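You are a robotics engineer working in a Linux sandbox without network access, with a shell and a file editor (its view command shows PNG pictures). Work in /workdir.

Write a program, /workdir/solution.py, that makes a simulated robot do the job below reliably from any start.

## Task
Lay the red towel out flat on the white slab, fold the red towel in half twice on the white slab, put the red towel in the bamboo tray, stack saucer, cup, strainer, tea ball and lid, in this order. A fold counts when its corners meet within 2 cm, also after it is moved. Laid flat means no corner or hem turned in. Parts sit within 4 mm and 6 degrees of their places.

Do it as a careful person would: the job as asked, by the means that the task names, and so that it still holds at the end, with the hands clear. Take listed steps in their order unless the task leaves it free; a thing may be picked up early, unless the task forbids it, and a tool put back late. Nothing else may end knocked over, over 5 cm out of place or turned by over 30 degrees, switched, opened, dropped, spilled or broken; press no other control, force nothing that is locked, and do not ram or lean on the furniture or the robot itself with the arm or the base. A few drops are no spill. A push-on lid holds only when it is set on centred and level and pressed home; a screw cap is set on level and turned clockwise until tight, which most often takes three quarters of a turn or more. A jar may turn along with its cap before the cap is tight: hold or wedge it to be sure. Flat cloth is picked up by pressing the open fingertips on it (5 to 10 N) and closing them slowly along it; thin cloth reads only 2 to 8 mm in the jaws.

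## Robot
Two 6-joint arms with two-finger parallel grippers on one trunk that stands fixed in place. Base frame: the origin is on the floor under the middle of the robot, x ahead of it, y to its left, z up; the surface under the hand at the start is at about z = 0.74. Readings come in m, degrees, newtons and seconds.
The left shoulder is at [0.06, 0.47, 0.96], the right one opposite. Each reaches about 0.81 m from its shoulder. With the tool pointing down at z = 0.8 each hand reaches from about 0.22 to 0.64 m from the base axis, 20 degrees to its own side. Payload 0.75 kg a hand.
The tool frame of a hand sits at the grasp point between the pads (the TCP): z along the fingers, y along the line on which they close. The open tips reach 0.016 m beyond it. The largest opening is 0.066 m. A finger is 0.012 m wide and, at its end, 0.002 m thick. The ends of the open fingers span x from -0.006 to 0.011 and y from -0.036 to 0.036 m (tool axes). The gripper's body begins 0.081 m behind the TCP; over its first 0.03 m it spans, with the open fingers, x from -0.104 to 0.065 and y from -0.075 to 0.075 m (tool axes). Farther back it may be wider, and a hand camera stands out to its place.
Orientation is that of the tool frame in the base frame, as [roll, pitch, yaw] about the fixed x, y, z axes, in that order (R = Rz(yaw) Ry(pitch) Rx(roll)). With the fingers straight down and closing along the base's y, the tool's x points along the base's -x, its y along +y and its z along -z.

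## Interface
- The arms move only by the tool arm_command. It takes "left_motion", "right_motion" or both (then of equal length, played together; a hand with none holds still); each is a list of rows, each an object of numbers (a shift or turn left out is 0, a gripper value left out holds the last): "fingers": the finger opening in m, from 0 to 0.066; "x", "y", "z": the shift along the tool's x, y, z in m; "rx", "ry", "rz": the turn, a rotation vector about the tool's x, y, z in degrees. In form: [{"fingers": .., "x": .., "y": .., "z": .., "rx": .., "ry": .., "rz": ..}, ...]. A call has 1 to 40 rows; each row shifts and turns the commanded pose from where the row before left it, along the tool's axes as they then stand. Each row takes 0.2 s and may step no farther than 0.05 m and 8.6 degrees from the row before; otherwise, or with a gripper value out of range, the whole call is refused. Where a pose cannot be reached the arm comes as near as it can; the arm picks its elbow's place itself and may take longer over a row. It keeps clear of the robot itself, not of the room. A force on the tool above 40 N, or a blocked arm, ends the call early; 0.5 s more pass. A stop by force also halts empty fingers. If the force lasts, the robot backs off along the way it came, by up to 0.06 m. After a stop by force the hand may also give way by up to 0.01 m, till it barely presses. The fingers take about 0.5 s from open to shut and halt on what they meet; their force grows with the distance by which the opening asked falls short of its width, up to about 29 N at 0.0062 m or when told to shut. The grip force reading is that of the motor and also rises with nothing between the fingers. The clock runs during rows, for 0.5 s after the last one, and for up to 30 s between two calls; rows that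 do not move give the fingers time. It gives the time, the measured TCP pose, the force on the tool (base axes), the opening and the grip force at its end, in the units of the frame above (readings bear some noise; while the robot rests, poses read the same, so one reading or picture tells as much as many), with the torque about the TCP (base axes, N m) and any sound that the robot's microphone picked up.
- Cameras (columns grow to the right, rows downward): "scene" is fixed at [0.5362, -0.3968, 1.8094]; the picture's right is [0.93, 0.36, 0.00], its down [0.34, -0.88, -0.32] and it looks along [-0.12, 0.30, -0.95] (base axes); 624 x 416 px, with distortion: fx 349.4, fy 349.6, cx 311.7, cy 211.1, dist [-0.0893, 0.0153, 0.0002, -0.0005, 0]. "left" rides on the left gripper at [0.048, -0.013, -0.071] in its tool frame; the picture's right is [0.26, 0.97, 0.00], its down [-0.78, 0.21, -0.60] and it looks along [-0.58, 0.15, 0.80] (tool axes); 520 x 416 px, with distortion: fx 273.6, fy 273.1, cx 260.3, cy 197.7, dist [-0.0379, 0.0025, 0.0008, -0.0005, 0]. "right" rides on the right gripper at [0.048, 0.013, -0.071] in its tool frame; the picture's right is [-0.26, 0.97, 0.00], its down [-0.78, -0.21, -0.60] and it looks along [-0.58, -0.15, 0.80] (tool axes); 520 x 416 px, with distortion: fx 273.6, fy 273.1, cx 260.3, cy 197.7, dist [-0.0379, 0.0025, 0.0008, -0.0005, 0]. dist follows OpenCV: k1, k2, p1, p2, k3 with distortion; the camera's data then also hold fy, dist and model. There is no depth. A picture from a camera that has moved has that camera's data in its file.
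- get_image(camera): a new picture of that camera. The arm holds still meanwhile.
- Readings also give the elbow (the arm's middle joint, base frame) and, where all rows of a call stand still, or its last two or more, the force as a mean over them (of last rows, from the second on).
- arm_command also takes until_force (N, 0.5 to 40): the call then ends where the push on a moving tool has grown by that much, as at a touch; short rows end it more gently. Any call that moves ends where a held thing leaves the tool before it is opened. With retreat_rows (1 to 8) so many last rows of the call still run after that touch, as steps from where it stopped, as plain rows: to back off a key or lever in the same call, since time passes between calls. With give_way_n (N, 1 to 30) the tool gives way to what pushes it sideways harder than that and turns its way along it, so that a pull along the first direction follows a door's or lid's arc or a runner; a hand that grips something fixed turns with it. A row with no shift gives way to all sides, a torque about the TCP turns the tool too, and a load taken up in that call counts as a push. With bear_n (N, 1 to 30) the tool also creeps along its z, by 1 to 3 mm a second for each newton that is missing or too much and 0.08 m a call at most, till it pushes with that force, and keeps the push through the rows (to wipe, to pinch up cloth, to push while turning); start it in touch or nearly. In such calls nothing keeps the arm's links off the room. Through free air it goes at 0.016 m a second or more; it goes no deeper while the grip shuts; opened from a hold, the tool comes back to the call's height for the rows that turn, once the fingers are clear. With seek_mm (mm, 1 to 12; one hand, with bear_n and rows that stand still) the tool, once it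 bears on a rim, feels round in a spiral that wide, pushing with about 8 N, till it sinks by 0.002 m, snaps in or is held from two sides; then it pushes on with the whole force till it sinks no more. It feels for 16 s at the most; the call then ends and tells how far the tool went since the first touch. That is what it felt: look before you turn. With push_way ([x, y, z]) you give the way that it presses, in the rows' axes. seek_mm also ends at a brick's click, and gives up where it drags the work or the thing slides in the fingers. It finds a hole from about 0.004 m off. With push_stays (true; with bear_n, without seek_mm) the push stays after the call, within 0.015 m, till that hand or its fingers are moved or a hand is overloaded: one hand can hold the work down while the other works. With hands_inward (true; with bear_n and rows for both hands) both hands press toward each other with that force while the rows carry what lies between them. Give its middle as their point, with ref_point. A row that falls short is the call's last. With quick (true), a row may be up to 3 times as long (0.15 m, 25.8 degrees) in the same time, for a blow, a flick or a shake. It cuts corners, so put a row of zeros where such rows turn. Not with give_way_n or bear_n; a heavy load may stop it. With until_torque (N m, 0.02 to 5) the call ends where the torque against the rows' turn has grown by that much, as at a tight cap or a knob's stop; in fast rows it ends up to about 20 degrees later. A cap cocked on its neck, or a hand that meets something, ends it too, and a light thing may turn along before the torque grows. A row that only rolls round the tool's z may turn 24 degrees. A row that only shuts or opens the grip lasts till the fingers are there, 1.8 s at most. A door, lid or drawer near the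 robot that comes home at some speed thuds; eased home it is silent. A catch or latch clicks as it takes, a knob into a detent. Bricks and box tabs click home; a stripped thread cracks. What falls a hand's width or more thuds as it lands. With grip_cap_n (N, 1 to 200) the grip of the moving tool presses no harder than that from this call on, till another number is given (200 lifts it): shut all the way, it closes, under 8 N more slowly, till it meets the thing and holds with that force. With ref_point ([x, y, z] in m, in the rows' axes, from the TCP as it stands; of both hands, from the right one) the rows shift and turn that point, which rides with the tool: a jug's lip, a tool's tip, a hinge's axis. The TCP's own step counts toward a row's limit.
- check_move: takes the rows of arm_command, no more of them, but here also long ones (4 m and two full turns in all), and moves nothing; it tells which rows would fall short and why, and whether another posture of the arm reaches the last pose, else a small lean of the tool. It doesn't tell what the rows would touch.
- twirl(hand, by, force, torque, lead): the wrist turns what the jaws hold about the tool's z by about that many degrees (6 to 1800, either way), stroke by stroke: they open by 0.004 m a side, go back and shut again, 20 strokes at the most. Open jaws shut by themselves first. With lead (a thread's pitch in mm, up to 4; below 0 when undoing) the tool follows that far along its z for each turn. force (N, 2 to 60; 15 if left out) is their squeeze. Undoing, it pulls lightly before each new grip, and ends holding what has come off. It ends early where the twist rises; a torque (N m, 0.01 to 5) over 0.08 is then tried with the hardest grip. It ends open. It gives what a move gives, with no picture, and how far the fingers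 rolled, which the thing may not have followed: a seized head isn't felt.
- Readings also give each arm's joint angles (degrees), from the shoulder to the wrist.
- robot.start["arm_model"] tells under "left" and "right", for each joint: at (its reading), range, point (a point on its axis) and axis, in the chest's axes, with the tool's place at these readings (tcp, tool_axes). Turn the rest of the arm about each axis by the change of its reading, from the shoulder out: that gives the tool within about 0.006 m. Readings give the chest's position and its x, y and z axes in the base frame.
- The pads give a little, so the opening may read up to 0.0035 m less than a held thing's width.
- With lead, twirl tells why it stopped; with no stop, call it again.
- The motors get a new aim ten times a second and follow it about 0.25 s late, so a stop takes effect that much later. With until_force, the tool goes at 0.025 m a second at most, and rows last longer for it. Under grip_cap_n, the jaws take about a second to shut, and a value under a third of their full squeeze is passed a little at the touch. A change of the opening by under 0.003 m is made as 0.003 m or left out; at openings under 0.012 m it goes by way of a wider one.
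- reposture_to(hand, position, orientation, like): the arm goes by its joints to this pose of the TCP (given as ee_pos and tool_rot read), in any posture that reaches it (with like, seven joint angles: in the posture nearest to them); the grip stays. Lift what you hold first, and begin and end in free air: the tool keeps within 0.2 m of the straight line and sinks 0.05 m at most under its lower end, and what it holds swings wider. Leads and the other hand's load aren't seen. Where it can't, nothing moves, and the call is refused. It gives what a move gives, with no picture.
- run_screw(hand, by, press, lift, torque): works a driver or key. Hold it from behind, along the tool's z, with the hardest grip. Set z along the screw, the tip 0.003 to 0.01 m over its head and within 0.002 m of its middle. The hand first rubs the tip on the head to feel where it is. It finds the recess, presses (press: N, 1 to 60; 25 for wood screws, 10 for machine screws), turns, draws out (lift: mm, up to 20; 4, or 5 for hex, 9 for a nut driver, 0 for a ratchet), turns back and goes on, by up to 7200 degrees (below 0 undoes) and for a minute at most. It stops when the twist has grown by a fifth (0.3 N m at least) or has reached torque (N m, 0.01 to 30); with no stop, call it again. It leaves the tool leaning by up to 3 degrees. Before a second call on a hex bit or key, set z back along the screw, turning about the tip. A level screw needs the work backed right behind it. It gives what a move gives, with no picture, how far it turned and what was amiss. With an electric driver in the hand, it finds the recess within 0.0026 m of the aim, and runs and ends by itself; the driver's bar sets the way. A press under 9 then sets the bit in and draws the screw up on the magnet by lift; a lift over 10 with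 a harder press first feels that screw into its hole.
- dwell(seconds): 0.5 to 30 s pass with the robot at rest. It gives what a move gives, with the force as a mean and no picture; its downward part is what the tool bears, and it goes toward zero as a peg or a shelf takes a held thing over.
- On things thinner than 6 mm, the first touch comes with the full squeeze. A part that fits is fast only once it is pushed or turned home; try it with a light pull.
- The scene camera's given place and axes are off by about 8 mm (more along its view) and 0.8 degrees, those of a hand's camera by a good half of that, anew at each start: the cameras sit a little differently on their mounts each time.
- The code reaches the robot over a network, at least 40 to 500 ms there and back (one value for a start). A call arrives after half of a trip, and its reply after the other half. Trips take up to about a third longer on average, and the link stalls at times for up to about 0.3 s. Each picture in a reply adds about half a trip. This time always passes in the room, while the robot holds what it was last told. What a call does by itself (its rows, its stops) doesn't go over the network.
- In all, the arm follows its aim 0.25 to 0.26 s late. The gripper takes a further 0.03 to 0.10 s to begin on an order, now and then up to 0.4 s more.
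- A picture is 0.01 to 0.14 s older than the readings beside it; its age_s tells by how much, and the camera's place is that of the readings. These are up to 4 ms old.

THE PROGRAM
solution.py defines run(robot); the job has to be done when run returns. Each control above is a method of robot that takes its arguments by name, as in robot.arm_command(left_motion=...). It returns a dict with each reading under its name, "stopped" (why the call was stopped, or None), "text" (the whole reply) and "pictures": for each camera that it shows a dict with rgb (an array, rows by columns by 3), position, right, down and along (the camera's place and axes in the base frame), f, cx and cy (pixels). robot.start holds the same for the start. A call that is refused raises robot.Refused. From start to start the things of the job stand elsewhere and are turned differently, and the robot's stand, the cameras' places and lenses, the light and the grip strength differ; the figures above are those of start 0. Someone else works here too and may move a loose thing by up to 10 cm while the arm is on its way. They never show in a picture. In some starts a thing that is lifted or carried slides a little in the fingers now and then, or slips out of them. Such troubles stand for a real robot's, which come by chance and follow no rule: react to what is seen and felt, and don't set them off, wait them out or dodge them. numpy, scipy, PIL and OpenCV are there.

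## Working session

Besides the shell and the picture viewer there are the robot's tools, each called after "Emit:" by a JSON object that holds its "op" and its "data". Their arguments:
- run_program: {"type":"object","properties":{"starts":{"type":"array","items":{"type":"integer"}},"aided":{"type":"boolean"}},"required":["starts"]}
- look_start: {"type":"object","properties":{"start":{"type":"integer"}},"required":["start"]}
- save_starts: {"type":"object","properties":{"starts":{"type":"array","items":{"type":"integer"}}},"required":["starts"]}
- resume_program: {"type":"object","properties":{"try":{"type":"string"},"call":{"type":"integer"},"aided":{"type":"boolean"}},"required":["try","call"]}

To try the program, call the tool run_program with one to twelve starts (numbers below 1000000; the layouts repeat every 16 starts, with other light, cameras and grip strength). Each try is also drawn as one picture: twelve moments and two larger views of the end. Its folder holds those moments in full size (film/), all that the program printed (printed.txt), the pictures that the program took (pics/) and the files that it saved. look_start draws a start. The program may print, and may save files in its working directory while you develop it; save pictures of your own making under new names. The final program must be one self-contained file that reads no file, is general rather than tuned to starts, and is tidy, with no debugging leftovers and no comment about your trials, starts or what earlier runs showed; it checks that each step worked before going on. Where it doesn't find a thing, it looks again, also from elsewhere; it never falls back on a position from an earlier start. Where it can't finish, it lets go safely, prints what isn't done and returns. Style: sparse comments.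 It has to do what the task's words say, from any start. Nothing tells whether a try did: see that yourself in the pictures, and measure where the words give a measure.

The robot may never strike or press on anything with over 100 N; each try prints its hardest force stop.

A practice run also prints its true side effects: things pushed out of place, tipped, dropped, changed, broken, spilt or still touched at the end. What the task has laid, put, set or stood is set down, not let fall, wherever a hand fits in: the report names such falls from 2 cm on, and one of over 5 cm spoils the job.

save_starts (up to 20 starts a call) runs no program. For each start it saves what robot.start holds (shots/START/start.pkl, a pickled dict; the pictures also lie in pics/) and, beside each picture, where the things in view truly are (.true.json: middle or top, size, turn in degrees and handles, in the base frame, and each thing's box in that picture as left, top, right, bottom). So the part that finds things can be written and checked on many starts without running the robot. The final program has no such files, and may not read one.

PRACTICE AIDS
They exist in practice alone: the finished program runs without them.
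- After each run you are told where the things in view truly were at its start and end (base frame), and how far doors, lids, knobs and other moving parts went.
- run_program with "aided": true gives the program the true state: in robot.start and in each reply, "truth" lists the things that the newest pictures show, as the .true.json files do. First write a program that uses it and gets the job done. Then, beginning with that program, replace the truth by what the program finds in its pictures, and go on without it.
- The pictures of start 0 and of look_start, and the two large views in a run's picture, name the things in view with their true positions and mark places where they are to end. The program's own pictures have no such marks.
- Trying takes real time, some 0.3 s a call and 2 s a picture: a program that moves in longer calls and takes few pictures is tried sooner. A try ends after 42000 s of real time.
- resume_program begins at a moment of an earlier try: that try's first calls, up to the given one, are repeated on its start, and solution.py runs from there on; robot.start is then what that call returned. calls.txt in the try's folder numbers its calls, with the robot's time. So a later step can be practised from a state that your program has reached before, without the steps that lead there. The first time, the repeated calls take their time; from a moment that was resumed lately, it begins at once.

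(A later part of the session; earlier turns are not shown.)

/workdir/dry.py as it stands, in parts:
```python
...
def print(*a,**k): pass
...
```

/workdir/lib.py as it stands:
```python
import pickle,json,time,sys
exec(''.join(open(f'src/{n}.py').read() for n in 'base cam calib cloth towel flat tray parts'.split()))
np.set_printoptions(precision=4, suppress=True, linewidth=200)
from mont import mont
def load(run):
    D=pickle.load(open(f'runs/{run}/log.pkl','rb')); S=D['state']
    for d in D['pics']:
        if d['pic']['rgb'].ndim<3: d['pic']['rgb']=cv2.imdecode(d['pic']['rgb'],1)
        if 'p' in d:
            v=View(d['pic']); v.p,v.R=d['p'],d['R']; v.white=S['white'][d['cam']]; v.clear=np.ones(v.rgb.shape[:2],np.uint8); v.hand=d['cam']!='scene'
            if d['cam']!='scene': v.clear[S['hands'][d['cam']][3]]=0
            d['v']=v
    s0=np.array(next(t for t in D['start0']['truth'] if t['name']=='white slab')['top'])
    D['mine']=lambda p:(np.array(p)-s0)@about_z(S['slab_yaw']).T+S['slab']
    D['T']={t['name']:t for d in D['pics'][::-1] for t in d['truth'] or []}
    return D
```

```bash
cd /workdir; cat src/dev.py src/tray.py; cat src/e45.py src/e46.py src/e49.py; cat mk.sh f2.sh
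```

```text
import pickle
np.set_printoptions(precision=4, suppress=True, linewidth=200)
LOG, MOVES = [], []
def truth(rig, name='red towel', reply=None):
    for t in (reply or rig.last).get('truth') or []:
        if t['name'] == name: return t
_look = Rig.look
def look(self, hand=None, tag=''):
    v = _look(self, hand); LOG[-1].update(p=v.p, R=v.R, tag=tag, table=self.table); return v
Rig.look = look
_picture = Rig.picture
def picture(self, cam, tag=''):
    pic = _picture(self, cam)
    LOG.append(dict(tag=tag, cam=cam, pic=dict(pic, rgb=cv2.imencode('.jpg', pic['rgb'], [cv2.IMWRITE_JPEG_QUALITY, 93, cv2.IMWRITE_JPEG_SAMPLING_FACTOR, cv2.IMWRITE_JPEG_SAMPLING_FACTOR_444])[1]), truth=self.seen.get('truth'), q={h.name: h.q.copy() for h in self.hands}, gap={h.name: h.gap for h in self.hands}, off={h.name: h.offset.copy() for h in self.hands}, clock=self.last['clock'], call=len(MOVES)))
    return pic
Rig.picture = picture
_send = Rig.send
def send(self, tracks, **o):
    n = len(next(iter(tracks.values())))
    least = min(space(*(h.balls(*h.forward((tracks[h][k][0] if h in tracks else h.q) + h.offset), (tracks[h][k][1] if h in tracks else None) or h.gap) for h in self.hands)) for k in range(n - 1, -1, -2))
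    if least < 0.012: print('!! hands %.0f mm apart' % (least * 1000), self.last['clock'])
    ok = _send(self, tracks, **o)
    MOVES.append({h.name: dict(aim=h.aim.copy(), goal=h.goal[0], order=h.order.copy(), q=h.q.copy(), F=h.force.copy(), gap=h.gap, moved=h in tracks, tip=h.tip) for h in self.hands} | dict(ok=ok, stopped=self.last['stopped'], clock=self.last['clock'], text=self.last['text'], n=len(next(iter(tracks.values()))), o=o))
    if not ok and not o.get('until_force') and 'held thing' not in str(self.last['stopped']): print('!! call not played', self.last['clock'], self.last['stopped'], [l for l in self.last['text'].split('\n') if 'short' in l])
    return ok
Rig.send = send
def state(rig, tag, h=None):
    s = '%-8s t=%.0f ' % (tag, rig.last['clock'])
    for k in ([h] if h else rig.hands):
        s += '%s %s gap %.4f F %s | ' % (k.name[0], k.tip, k.gap, k.force)
    print(s)
def towel(rig, tag, show=True):
    rig.look(None, tag)
    t = truth(rig, reply=rig.seen)
    if t and show: print('  towel', tag, t['own_corners'], t['lies_open'], t['top_z'], {k: v for k, v in t.items() if k not in ('name', 'centre', 'corners', 'own_corners', 'lies_open', 'top_z', 'box')} or '')
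    return t
def save(**extra):
    pickle.dump(dict(pics=LOG, moves=MOVES, **extra), open('log.pkl', 'wb'))

def mine(rig, p):
    s = np.array(truth(rig, 'white slab', rig.start0)['top'])
    return (np.array(p) - s) @ about_z(rig.slab_yaw).T + rig.slab
def corners_now(rig, tag, show=True):
    t = towel(rig, tag, False); c = mine(rig, t['own_corners'])
    if show: print('  towel', tag, (c * 1000).round().astype(int).tolist(), t['lies_open'], t['top_z'])
    return c
def keep(rig):
    return dict(border=rig.border, table=rig.table, slab=rig.slab, slab_yaw=rig.slab_yaw, scene=rig.scene, hands={h.name: (h.offset, h.shift, h.mount, h.fingers) for h in rig.hands},
                white={h.name if h else 'scene': w for h, w in rig.white.items()})
def resume(rig, run):
    if len(run) == 3:
        import glob
        key = lambda st: np.round(st['pictures']['scene']['position'] if 'scene' in st.get('pictures', {}) else rig.robot.get_image(camera='scene')['pictures']['scene']['position'], 4).tolist()
        me = key({})
        run = next(d.split('/')[-2] for d in glob.glob(f'/workdir/runs/{run}_start*/log.pkl') if key(pickle.load(open(d, 'rb'))['start0']) == me)
    S = pickle.load(open(f'/workdir/runs/{run}/log.pkl', 'rb'))
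    rig.start0 = S.get('start0', S['start']); S = S['state']
    rig.table, rig.slab, rig.slab_yaw, rig.scene = S['table'], S['slab'], S['slab_yaw'], S['scene']
    rig.white = {None: S['white']['scene']}; rig.border = S.get('border') or rig.slab[1] + 0.24
    for h in rig.hands:
        h.offset, h.shift, h.mount, h.fingers = S['hands'][h.name]; rig.white[h] = S['white'][h.name]

def run(robot):
    dog = threading.Timer(float(open('/workdir/dog.txt').read()), lambda: (save(start=robot.start, start0=rig.start0, state=keep(rig)), os._exit(3))); dog.daemon = True; dog.start()
    rig = Rig(robot); rig.start0 = robot.start
    try: job(rig)
    except Trouble as e: print('TROUBLE', e)
    finally: save(start=robot.start, start0=rig.start0, state=keep(rig))

def variant():
    lines = open('/workdir/variant.txt').read().strip().split('\n')
    open('/workdir/variant.txt', 'w').write('\n'.join(lines[1:]) + '\n')
    print('VARIANT', lines[0]); return eval(lines[0])
def spreadof(rig, tag):
    t = towel(rig, tag, False); c = mine(rig, t['own_corners'])
    d = max(dist(a, b) for a in c for b in c)
    print('  %s spread %.0f' % (tag, d * 1000), ((c - at(c.mean(0), rig.table)) * 1000).round().astype(int).tolist(), 'at', c.mean(0)[:2].round(3), t['lies_open'], t['top_z'])
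    return c, mine(rig, t['corners'])
def press_open(rig, hands, to=0.064, force=3):
    down = {h: h.aim for h in hands}
    rig.send({h: [(h.pushing(-force * UP), o) for o in np.linspace(0, to, int(to / 0.008) + 1)] for h in hands}, free=False)
    for h in hands: h.aim = down[h]
    rig.go({h: (h.goal[0] + 0.05 * UP,) for h in hands}, step=0.015)
def audit(rig, path, gap=0.01):
    L, R = rig.hands
    print('  audit', [('' if all(h.reaches(*p[h][:2], 1) for h in p) else 'X', round(space(*(h.balls(*p[h][:2], gap) for h in rig.hands)) * 1000),
          round(min((b[0][:, 2] - b[1])[:14].min() - rig.table for b in (h.balls(*p[h][:2], gap) for h in rig.hands)) * 1000)) for p in path])
    return path
def true_tray(rig):
    rig.look(None, 'tray'); t = truth(rig, 'towel tray', rig.seen)
    return at(mine(rig, t['top']), rig.table), wrap(t['yaw'] + 90 + np.degrees(rig.slab_yaw), 180)
def off_truth(rig, part, foot, axis):
    t = truth(rig, {'saucer': 'green saucer', 'cup': 'green tea cup', 'strainer': 'tea strainer', 'tea ball': 'pressed tea ball', 'lid': 'green cup lid'}[part.name], rig.seen)
    return '' if not t else 'T%s t%d' % (((foot + axis * part.height / 2 - mine(rig, t['centre'])) * 1000).round(1), t['tilt'])
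def tea_report(rig):
    T = {t['name']: t for d in LOG for t in d['truth'] or []}
    c = [np.array(T[n]['centre']) for n in ('green saucer', 'green tea cup', 'tea strainer', 'pressed tea ball', 'green cup lid')]
    print('TEA', [('%.1f' % (dist(c[a], c[b]) * 1000), '%.0f' % ((c[a][2] - c[b][2]) * 1000)) for a, b in ((1, 0), (2, 1), (3, 2), (4, 2))], rig.last['clock'])
import builtins, io
_out = open('mine.txt', 'w')
def print(*a, **k):
    builtins.print(*a, **k, file=_out); _out.flush()
    if str(a[0]).startswith(('TEA', 'TROUBLE', 'RESULT')): builtins.print(*a, **k)
def tell(rig, tag):
    t = truth(rig, reply=rig.seen)
    if t: print('  [%s t=%.0f]' % (tag, rig.last['clock']), ((mine(rig, t['own_corners']) - rig.table * UP) * 1000).round().astype(int).tolist(), 'open', t['lies_open'], 'top', t['top_z'])
    return t

def from_corner(rig, p):
    t = truth(rig, reply=rig.seen)
    if not t: return ''
    d = np.linalg.norm(mine(rig, t['own_corners']) - p, axis=1); return 'T c%d %.0f' % (d.argmin(), d.min() * 1000)
def held_corners(rig):
    if not rig.robot.start.get('truth'): return ''
    rig.look(None, 'taut'); return [from_corner(rig, h.tip) for h in rig.hands]
import threading, os
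def layers(rig, tag, origin, yaw, fresh=True):
    if not rig.robot.start.get('truth') and not rig.seen.get('truth'): return
    if fresh: rig.look(None, tag)
    t = truth(rig, reply=rig.seen)
    if not t: return print('  ', tag, 'hidden')
    c = mine(rig, t['own_corners']); A = np.array([direction(yaw), direction(yaw + 90), UP]).T
    f = lambda p: ((p - at(origin, rig.table)) @ A * 1000).round().astype(int).tolist()
    d = lambda a, b: round(np.linalg.norm(c[a] - c[b]) * 1000)
    print(tag, 't=%.0f' % rig.last['clock'], 'pairs', d(0, 1), d(2, 3), 'cross', d(0, 3), d(1, 2), 'all', max(d(a, b) for a in range(4) for b in range(4)), f(c), *(['hands', f(rig.left.tip), f(rig.right.tip), rig.left.gap, rig.right.gap] if fresh else []))
def close_look(rig, tag, middle, yaw, width):
    spots = {h: at(middle + 0.015 * direction(yaw) + h.side * max(width / 2, 0.1) * direction(yaw + 90), rig.table + 0.09) for h in rig.hands}
    rig.go({h: (h.goal[0], h.ease(h.goal[0], tool(yaw)), OPEN) for h in rig.hands}, turn=7)
    rig.go({h: (p, h.ease(p, tool(yaw)), OPEN) for h, p in spots.items()}, rest=1)
    for h in rig.hands: rig.look(h, tag)
def pile(rig, tag, yaw, fresh=True):
    if not rig.robot.start.get('truth') and not rig.seen.get('truth'): return
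    if fresh: rig.look(None, tag)
    t = truth(rig, reply=rig.seen)
    if t:
        c = mine(rig, t['own_corners']); layers(rig, tag, c.mean(0), yaw, False); print('      at', (c.mean(0)[:2] * 1000).round(), 'top', t['top_z'], 'gap', rig.right.gap)


# ---------------------------------------------------------------- the tray

TRAY, WALL = (0.26, 0.2), 0.007


def find_box(top, mask, size):
    """Centre and heading of the rectangle of this size that mask fills best, and how well (1 at most)."""
    n = len(mask)
    inner = tuple(int(round(s / top.step)) | 1 for s in size[::-1])
    outer = tuple(s + 2 * int(0.012 / top.step) for s in inner)
    best = (-1.0, None, 0.0)
    for steps in (np.arange(-88.0, 90, 4), np.arange(-3, 3.1, 0.5)):
        for yaw in best[2] + steps:
            M = cv2.getRotationMatrix2D((n / 2, n / 2), -yaw, 1)
            level = cv2.warpAffine(mask.astype(np.float32), M, (n, n))
            a, b = (cv2.boxFilter(level, -1, k, normalize=False, borderType=cv2.BORDER_CONSTANT) for k in (inner, outer))
            score = a / np.prod(inner) - 0.5 * (b - a) / (np.prod(outer) - np.prod(inner))
            if score.max() > best[0]:
                spot = np.argwhere(score > score.max() - 0.005).mean(0)
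                best = (score.max(), top.places(cv2.invertAffineTransform(M) @ [spot[1], spot[0], 1]), yaw)
    return best[1], wrap(best[2], 180), best[0]


def tray_in(view, around):
    top = Top(view, around + 0.018 * UP, 0.4, 0.003)
    wood = top.seen & bamboo(cv2.GaussianBlur(top.rgb, (0, 0), 1))
    filled = ndimage.binary_fill_holes(top.shaped(wood | top.cloth, cv2.MORPH_CLOSE, 0.012))
    filled &= ndimage.distance_transform_edt(~top.shaped(wood, cv2.MORPH_OPEN, 0.009)) * top.step < 0.09
    centre, yaw, fit = find_box(top, np.where(top.seen, filled * (1 - 0.3 * top.cloth), 0.4), TRAY)
    print('   tray', centre, yaw, round(fit, 2))
    return (at(centre, around[2]), yaw) if fit > 0.55 else None


def find_tray(rig):
    """Centre of the tray and heading of its long side."""
    h, beside = rig.right, rig.slab - [0, 0.38, 0]
    rough = tray_in(rig.look(), beside)
    spots = [rough[0] if rough else beside, beside + [0.1, -0.12, 0], beside + [0, 0.15, 0]]
    for _ in range(6):
        spot = spots.pop(0)
        rig.go({h: (*carry(h, spot + [-0.08, 0, 0.33], 0, 0), OPEN)}, rest=1)
        found = tray_in(rig.look(h, 'tray'), spot)
        if found and dist(found[0], spot) < 0.04:
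            return found
        spots = [found[0]] + spots if found else spots + [spot]
    raise Trouble('the tray was not found')


def slide_tray(rig, goal, within):
    """Draws the tray by the middle of its right rim to goal (centre, heading). Gives where it took it from."""
    h, first = rig.right, None
    for _ in range(5):
        now = find_tray(rig)
        if dist(now[0], goal[0]) < within and abs(now[1] - goal[1]) < 6:
            return first or now
        (p, R), (p2, R2) = [(c - (TRAY[1] - WALL) / 2 * direction(yaw + 90) + 0.011 * UP, tool(yaw)) for c, yaw in (now, goal)]
        rig.go({h: [(p + 0.1 * UP, R, 0.036), (p + 0.03 * UP,)]})
        rig.settle([h], 0.003)
        rig.go({h: (p,)}, step=0.012, free=False)
        rig.fingers([h], 0)
        if 0.003 < h.gap < 0.012:
            first = first or now
            rig.go({h: (p2 + 0.002 * UP, R2)}, step=0.02, turn=4, free=False)
        rig.fingers([h], 0.024)
        rig.go({h: (h.goal[0] + 0.1 * UP,)})
    raise Trouble('the tray could not be moved')

def job(rig):
    survey(rig); park(rig)
    home = slide_tray(rig, (np.array([nearest_x(rig) + 0.182, min(-0.45, rig.slab[1] - 0.43), rig.table]), 0.0), 0.02)
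    for _ in range(3):
        try:
            if rig.last['clock'] > 620: return print('RESULT out of time')
            sheet = flatten(rig); break
        except Slip: print('  flatten failed')
    else: return print('RESULT not flat')
    t = truth(rig, reply=rig.seen); print('RESULT flat', t['lies_open'], t['top_z'], rig.last['clock'])
    try: stow(rig, second_fold(rig, first_fold(rig, sheet)))
    except Slip:
        import traceback; print('RESULT slip', traceback.format_exc().split('\n')[3:-2:2]); return
    slide_tray(rig, home, 0.012); park(rig); layers(rig, 'RESULT end', home[0], home[1] - 90)

def job(rig):
    resume(rig, '087'); V.update(variant())
    sheet = Sheet(stand_back(rig, 'laid'))
    try: stow(rig, second_fold(rig, first_fold(rig, sheet)))
    except Slip:
        import traceback; print('RESULT slip', [l.split(', ', 1)[1] for l in traceback.format_exc().split('\n') if 'File' in l][1:])

def job(rig):
    resume(rig, '087'); V.update(variant())
    sheet = Sheet(stand_back(rig, 'fold1'), (SHORT, LONG / 2), 14)
    try: stow(rig, second_fold(rig, sheet))
    except Slip:
        import traceback; print('RESULT slip', [l.split(', ', 1)[1] for l in traceback.format_exc().split('\n') if 'File' in l][1:])
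#!/bin/bash
cd /workdir; f=""; for n in "$@"; do f="$f src/$n.py"; done; cat $f > solution.py; python3 -m py_compile solution.py && date
cd /workdir; r=$1; cat runs/$r/mine.txt | cut -c1-170 | grep -v -E "border|^  \[";  H=0.15 ST=0.0009 C=5 CUT=0.05 rm -f v/m.png v/a.png; H=0.16 ST=0.001 C=6 CUT=0.05 python3 zz.py $r:${2:-drawn,fold2,dragged,stowed}; cp v/m.png v/a.png; W=${W:-330} C=6 python3 raw.py $r:${3:-x,over,hover}; python3 cat2.py; date
```

```bash
cd /workdir
sed -n '/^def second_fold/,/^def take_spine/p' old/fold_v5.py; sed -n '/^class/,/^def /p' old/fold_v5.py | head -120; cat runs/095_start0/mine.txt | cut -c1-220; cat runs/114_start0/mine.txt | cut -c1-220
```

```text
def second_fold(rig, sheet):
    """Draws the towel near by one side and turns that over onto the other."""
    middle, first, apart = take_side(rig, sheet.corners[:2])
    layers(rig, 'taken', middle, first)
    follow(rig, on_side, middle, first, apart, [(0.002, 0.025, 4)], 0.012)
    tail, yaw = np.array([0.455, 0.015, rig.table]), -30.0
    start = tail - 0.218 * direction(yaw)
    draw(rig, [on_side(rig, middle + share * (start - middle), first + min(1.3 * share, 1) * (yaw - first), 0.025 + 0.015 * share, apart)
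               for share in (0.25, 0.5, 0.75, 1)], step=0.012, free=False)
    tail, half = tail + 0.015 * direction(yaw - 90), apart / 2 + V['R'] - 0.002
    for leg in [(-0.195, 0.062), (-0.15, 0.085)], [(-0.1, 0.078)], [(-0.066, 0.052)], [(V['end'] - 0.005, 0.028)]:
        follow(rig, on_side, tail, yaw, apart, leg, 0.01)
        corner, _, legs = see_corner(rig, rig.right, tail + half * direction(yaw - 90), yaw + 90, 'over2')
        edge = see_edge(rig, rig.left, corner + 0.165 * direction(yaw + 90), yaw)
        if edge is not None and legs > 15:
            yaw = heading(edge - corner) - 90
        if legs > 15:
            tail = corner + half * direction(yaw + 90)
        layers(rig, 'over %.0f' % yaw, corner, yaw, False)
    follow(rig, on_side, tail, yaw, apart, [(V['end'], 0.013)], 0.008)
    layers(rig, 'down', corner, yaw); rig.look(rig.right, 'x')
    for leg in [[(0, 0.013, 0.012, 0), (0, 0.014, 0.03, 4), (0, 0.018, 0.05, 9), (0, 0.03, 0.05, 0)], [(0.022, 0.03, 0.024, 0), (0.022, 0.004, 0.024, 0), (0.022, 0.05, 0.024, 0)]]:
        rig.go({h: [(*on_side(rig, tail + (V['end'] - 0.006 + ahead + gap / 2) * direction(yaw), yaw, height, apart, roll)[h], gap)
                    for ahead, height, gap, roll in leg] for h in rig.hands}, step=0.008, free=False)
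        layers(rig, 'opened', corner, yaw); rig.look(rig.right, 'x')
    sheet = Sheet(stand_back(rig, 'fold2'), (LONG / 2, SHORT / 2), yaw + 180)
    pile(rig, 'RESULT fold2', yaw, False)
    if abs(sheet.share - 1) > 0.2 or np.abs(sheet.lack).max() > 0.035:
        raise Slip
    return sheet


def take_spine(rig, packet):
VARIANT dict()
  [fold1 t=257] [[290, 24, 6], [296, 21, 3], [435, -216, 1], [433, -208, 10]] open 0.52 top 0.753
   sheet 1.067 yaw 31 [101. 111. 101. 111.] [ 5. -9.  7. -9.] [4. 6. 3. 6.]
    corner left [458. 124.] yaw -60 legs 56
    corner right [291.  25.] yaw -58 legs 53
   pleat left 0.0144 [ 1.  -1.  -2.7] [ 2.7 -0.3 12.1]
   pleat right 0.0127 [-4.5 -4.2 -0.8] [-0.7  3.4  5.1]
taken t=274 pairs 11 12 cross 228 234 all 237 [[-2, -102, 12], [0, -99, 2], [234, -102, 1], [225, -100, 9]] hands [4, 74, 3] [5, -72, 2] 0.0065 0.0029
drawn t=280 pairs 11 12 cross 225 234 all 236 [[-221, -105, 50], [-221, -102, 40], [9, -118, 1], [0, -116, 9]] hands [-217, 73, 42] [-215, -75, 39] 0.0027 0.0029
over t=284 pairs 12 12 cross 180 186 all 192 [[-155, -9, 94], [-155, -5, 83], [12, 1, 1], [4, 2, 9]] hands [-153, 171, 85] [-148, 21, 82] 0.0027 0.0029
over t=286 pairs 11 12 cross 135 141 all 147 [[-107, -8, 86], [-106, -5, 76], [12, 1, 1], [4, 2, 9]] hands [-102, 170, 74] [-100, 22, 74] 0.0027 0.0029
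over t=288 pairs 10 11 cross 90 97 all 101 [[-72, -8, 56], [-73, -5, 46], [12, 1, 1], [4, 2, 8]] hands [-66, 170, 43] [-66, 22, 44] 0.0027 0.0029
down t=291 pairs 10 12 cross 56 64 all 66 [[-53, -7, 21], [-53, -4, 11], [10, 0, 1], [1, -1, 9]] hands [-47, 170, 9] [-47, 23, 9] 0.0029 0.0029
opened t=293 pairs 18 14 cross 18 29 all 30 [[-2, -5, 28], [-14, -7, 14], [11, 0, 1], [1, 1, 11]] hands [-33, 171, 7] [-33, 22, 8] 0.0501 0.0499
opened t=296 pairs 21 14 cross 11 28 all 28 [[7, -7, 18], [-14, -7, 13], [11, 0, 1], [1, 1, 11]] hands [-43, 172, 56] [-40, 21, 55] 0.0501 0.0499
stroked t=306 pairs 22 8 cross 11 26 all 26 [[9, -9, 9], [-13, -10, 10], [9, -1, 1], [2, -1, 6]] hands [-36, 172, 61] [-39, 20, 59] 0.0658 0.0658
  [fold2 t=316] [[404, -100, 9], [384, -90, 10], [408, -93, 1], [402, -90, 6]] open 0.27 top 0.762
   border 0.232
   sheet 1.130 yaw 153 [103. 108. 119. 105.] [-9. -3.  3.  3.] [5. 8. 5. 3.]
RESULT fold2 t=316 pairs 22 8 cross 11 26 all 26 [[9, -9, 9], [-13, -10, 10], [9, -1, 1], [2, -1, 6]]
VARIANT dict()
  [fold1 t=245] [[305, 77, 10], [310, 90, 4], [341, -177, 1], [351, -184, 15]] open 0.5 top 0.759
   border 0.236
   sheet 1.038 yaw 9 [ 97. 103. 130. 115.] [17.  4.  8. -8.] [ 5.  6. 11. 11.]
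    corner left [488. 121.] yaw -78 legs 43
    corner right [307.  92.] yaw -82 legs 47
   pleat left -5.0 0.0132 [0.6 0.2 0.9] [-7.8  7.2  6.7]
   pleat right 23.0 0.0115 [-3.   0.4  3.6] [ 4.6 10.3 12.3]
taken t=262 pairs 30 19 cross 242 230 all 242 [[30, -106, 28], [34, -89, 3], [264, -104, 1], [271, -93, 15]] hands [42, 70, 1] [39, -70, 4] 0.0027 0.0115
drawn t=268 pairs 31 19 cross 189 189 all 192 [[-227, -101, 53], [-229, -85, 26], [-59, -162, 1], [-50, -154, 15]] hands [-222, 73, 23] [-225, -65, 27] 0.0025 0.0115
    over right [ 466. -105.] yaw 66 legs 11
over -8 False t=271 pairs 171 19 cross 154 219 all 221 [[-155, -103, 121], [-223, -3, 1], [-58, -147, 1], [-49, -139, 15]]
    over right [ 460. -118.] yaw 70 legs 10
over -8 False t=273 pairs 182 19 cross 112 204 all 204 [[-101, -106, 109], [-189, 11, 1], [-59, -146, 1], [-50, -138, 15]]
    over right [ 461. -115.] yaw 68 legs 13
over -8 False t=275 pairs 174 19 cross 77 191 all 191 [[-65, -103, 82], [-170, 10, 1], [-59, -146, 1], [-50, -138, 15]]
    over right [ 457. -123.] yaw 64 legs 14
over -8 False t=277 pairs 175 19 cross 52 191 all 191 [[-50, -105, 56], [-169, 10, 1], [-59, -146, 1], [-50, -138, 15]]
RESULT slip ['line 1469, in second_fold']
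```

```bash
cd /workdir; cat raw.py zz.py cat2.py; python3 - <<'E'
from lib import load
for r in ('095_start0','096_start0','114_start0'):
    d=load(r); print(r,[(i,p['cam'][0],p['tag']) for i,p in enumerate(d['pics'])])
E
```

```text
import pickle,sys,os,cv2
from mont import mont
# raw.py run:tag,tag|i ... : raw pictures
ims=[];lab=[];W=int(os.environ.get('W',380))
for a in sys.argv[1:]:
    r,ks=a.split(':');D=pickle.load(open(f'runs/{r}/log.pkl','rb'))
    for k in ks.split(','):
        for i in ([int(k)] if k.lstrip('-').isdigit() else [i for i,d in enumerate(D['pics']) if d['tag']==k and d['cam']!='scene']):
            d=D['pics'][i];im=d['pic']['rgb']
            if im.ndim<3: im=cv2.imdecode(im,1)
            im=im[...,::-1] if d['cam']=='scene' else im[::-1,::-1,::-1]
            ims.append(cv2.resize(im,(W,W*4//5),interpolation=cv2.INTER_AREA));lab.append('%s #%d %s'%(r[:3]+r[9:].join('s '),i,d['tag']))
mont(ims,'v/m.png',int(os.environ.get('C',4)),1,labels=lab)
exec(open('lib.py').read())
# zz.py run:i,j ... : big top views centred on the towel
import os
ims=[];lab=[]
for a in sys.argv[1:]:
    r,ks=a.split(':');D=load(r)
    for k in ks.split(','):
        for i in ([int(k)] if k.lstrip('-').isdigit() else [i for i,d in enumerate(D['pics']) if d['tag']==k and d['cam']=='scene']):
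            d=D['pics'][i];t=next(t for t in d['truth'] if t['name']=='red towel')
            top=Top(d['v'],at(D['mine'](t['centre']),D['state']['table']+0.001),float(os.environ.get('H',0.23)),float(os.environ.get('ST',0.0011)))
            im=np.ascontiguousarray(np.clip(top.rgb*225,0,255).astype(np.uint8)[...,::-1])
            for c in D['mine'](t['own_corners']): cv2.circle(im,tuple(int(v) for v in top.pixels(c)),3,(0,255,0),1)
            n=len(im);cut=float(os.environ.get('CUT',0.13));ims.append(im[::-1,::-1][int(n*cut):int(n*(1-cut))]);lab.append('%s #%d %s %.2f'%(r[:3]+r[9:].join('s '),i,d['tag'],t['lies_open']))
mont(ims,'v/m.png',int(os.environ.get('C',3)),1,labels=lab)
import cv2,numpy as np
a,b=cv2.imread('v/a.png'),cv2.imread('v/m.png');W=max(a.shape[1],b.shape[1]);cv2.imwrite('v/m.png',np.concatenate([cv2.copyMakeBorder(i,0,0,0,W-i.shape[1],0) for i in(a,b)]))
095_start0 [(0, 's', 'fold1'), (1, 'l', 'corner'), (2, 'r', 'corner'), (3, 'l', 'y'), (4, 'r', 'y'), (5, 's', 'taken'), (6, 's', 'drawn'), (7, 'r', 'x'), (8, 's', 'over'), (9, 'r', 'x'), (10, 's', 'over'), (11, 'r', 'x'), (12, 's', 'over'), (13, 's', 'down'), (14, 'r', 'x'), (15, 's', 'opened'), (16, 'r', 'x'), (17, 's', 'opened'), (18, 'r', 'x'), (19, 'r', 'x'), (20, 'r', 'x'), (21, 'r', 'x'), (22, 's', 'stroked'), (23, 'r', 'x'), (24, 'l', 'x'), (25, 'r', 'hover'), (26, 's', 'fold2')]
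096_start0 [(0, 's', 'fold1'), (1, 'l', 'corner'), (2, 'r', 'corner'), (3, 'l', 'y'), (4, 'r', 'y'), (5, 's', 'taken'), (6, 's', 'drawn'), (7, 'r', 'over2'), (8, 'l', 'over2'), (9, 'r', 'over2'), (10, 'l', 'over2'), (11, 's', 'down'), (12, 'r', 'x'), (13, 's', 'opened'), (14, 'r', 'x'), (15, 's', 'opened'), (16, 'r', 'x'), (17, 's', 'opened'), (18, 'r', 'x'), (19, 's', 'opened'), (20, 'r', 'x'), (21, 's', 'opened'), (22, 'r', 'x'), (23, 'r', 'hover'), (24, 's', 'fold2'), (25, 's', ''), (26, 'r', 'tray'), (27, 'r', 'spine'), (28, 'r', 'x'), (29, 's', 'spine down'), (30, 'r', 'x'), (31, 's', 'spine shut'), (32, 'r', 'x'), (33, 's', 'lifted'), (34, 's', 'dragged'), (35, 's', 'dragged'), (36, 's', 'dragged'), (37, 's', 'rim'), (38, 'r', 'x'), (39, 's', 'rim'), (40, 'r', 'x'), (41, 's', 'rim'), (42, 'r', 'x'), (43, 's', 'rim'), (44, 'r', 'x'), (45, 's', 'rim'), (46, 'r', 'x'), (47, 'r', 'hover'), (48, 's', 'stowed')]
114_start0 [(0, 's', 'fold1'), (1, 'l', 'corner'), (2, 'r', 'corner'), (3, 'l', 'x'), (4, 'r', 'x'), (5, 's', 'taken'), (6, 's', 'drawn'), (7, 'r', 'over'), (8, 'r', 'over'), (9, 'r', 'over'), (10, 'r', 'over')]
```

```bash
cd /workdir; W=400 C=4 python3 raw.py 095_start0:2,4,7,11,14,16,18,25 114_start0:2,4,7,8; cat runs/096_start0/mine.txt | cut -c1-200 | head -24
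```

```text
VARIANT dict()
  [fold1 t=257] [[290, 24, 6], [296, 21, 3], [435, -216, 1], [433, -208, 10]] open 0.52 top 0.753
   sheet 1.067 yaw 31 [101. 111. 101. 111.] [ 5. -9.  7. -9.] [4. 6. 3. 6.]
    corner left [458. 124.] yaw -60 legs 56
    corner right [291.  25.] yaw -58 legs 53
   pleat left 0.0139 [ 1.3  0.7 -2.7] [ 9.2 -5.1  2. ]
   pleat right 0.013 [-7.  -0.1 -1.3] [-5.5 -5.8 10.6]
taken t=272 pairs 5 12 cross 228 235 all 237 [[-8, -99, 5], [-6, -95, 2], [228, -105, 1], [219, -103, 9]] hands [0, 75, 3] [0, -69, 2] 0.0112 0.0078
drawn t=278 pairs 21 15 cross 227 238 all 241 [[-225, -98, 63], [-226, -97, 42], [6, -129, 1], [-7, -129, 9]] hands [-216, 72, 44] [-218, -72, 39] 0.0115 0.0037
down t=288 pairs 20 14 cross 71 81 all 85 [[-62, 0, 34], [-63, 0, 14], [17, 4, 1], [4, 4, 8]] hands [-52, 170, 10] [-56, 26, 9] 0.0115 0.004
opened t=291 pairs 28 14 cross 57 51 all 70 [[-31, 9, 45], [-23, -4, 21], [24, 6, 1], [12, 4, 9]] hands [-35, 171, 10] [-35, 26, 10] 0.0503 0.0499
opened t=292 pairs 30 15 cross 58 52 all 72 [[-34, 14, 44], [-24, -2, 21], [23, 7, 1], [12, 5, 10]] hands [-33, 170, 9] [-36, 28, 9] 0.0503 0.0499
opened t=294 pairs 30 15 cross 56 51 all 70 [[-20, 18, 45], [-12, 2, 21], [34, 13, 1], [22, 11, 10]] hands [-29, 170, 9] [-25, 31, 9] 0.0503 0.0501
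opened t=296 pairs 23 16 cross 44 45 all 59 [[-17, 14, 29], [-5, 0, 14], [36, 13, 1], [24, 10, 10]] hands [-26, 172, 32] [-27, 27, 28] 0.0243 0.024
opened t=300 pairs 29 14 cross 5 42 all 42 [[22, 8, 14], [-5, -1, 10], [35, 11, 1], [23, 9, 9]] hands [-26, 173, 47] [-28, 26, 46] 0.0243 0.024
  [fold2 t=310] [[414, -100, 14], [386, -94, 10], [426, -104, 1], [415, -100, 9]] open 0.29 top 0.767
   border 0.234
   sheet 1.169 yaw 159 [108. 113. 114. 123.] [-11.   4.  -3.   3.] [ 6.  6.  5. 11.]
RESULT fold2 t=310 pairs 29 14 cross 5 42 all 42 [[22, 8, 14], [-5, -1, 10], [35, 11, 1], [23, 9, 9]]
   tray [ 0.4309 -0.4478  0.7581] 0.0 0.95
   tray [ 0.4329 -0.4518  0.7581] 0.0 0.86
spine down t=320 pairs 29 14 cross 5 42 all 42 [[4, 1, 14], [-25, -4, 10], [16, 2, 1], [5, 1, 9]]
      at [ 410. -100.] top 0.767 gap 0.0514
spine shut t=323 pairs 36 13 cross 1 49 all 49 [[6, 0, 9], [-30, -2, 8], [18, 2, 1], [7, 0, 8]]
```

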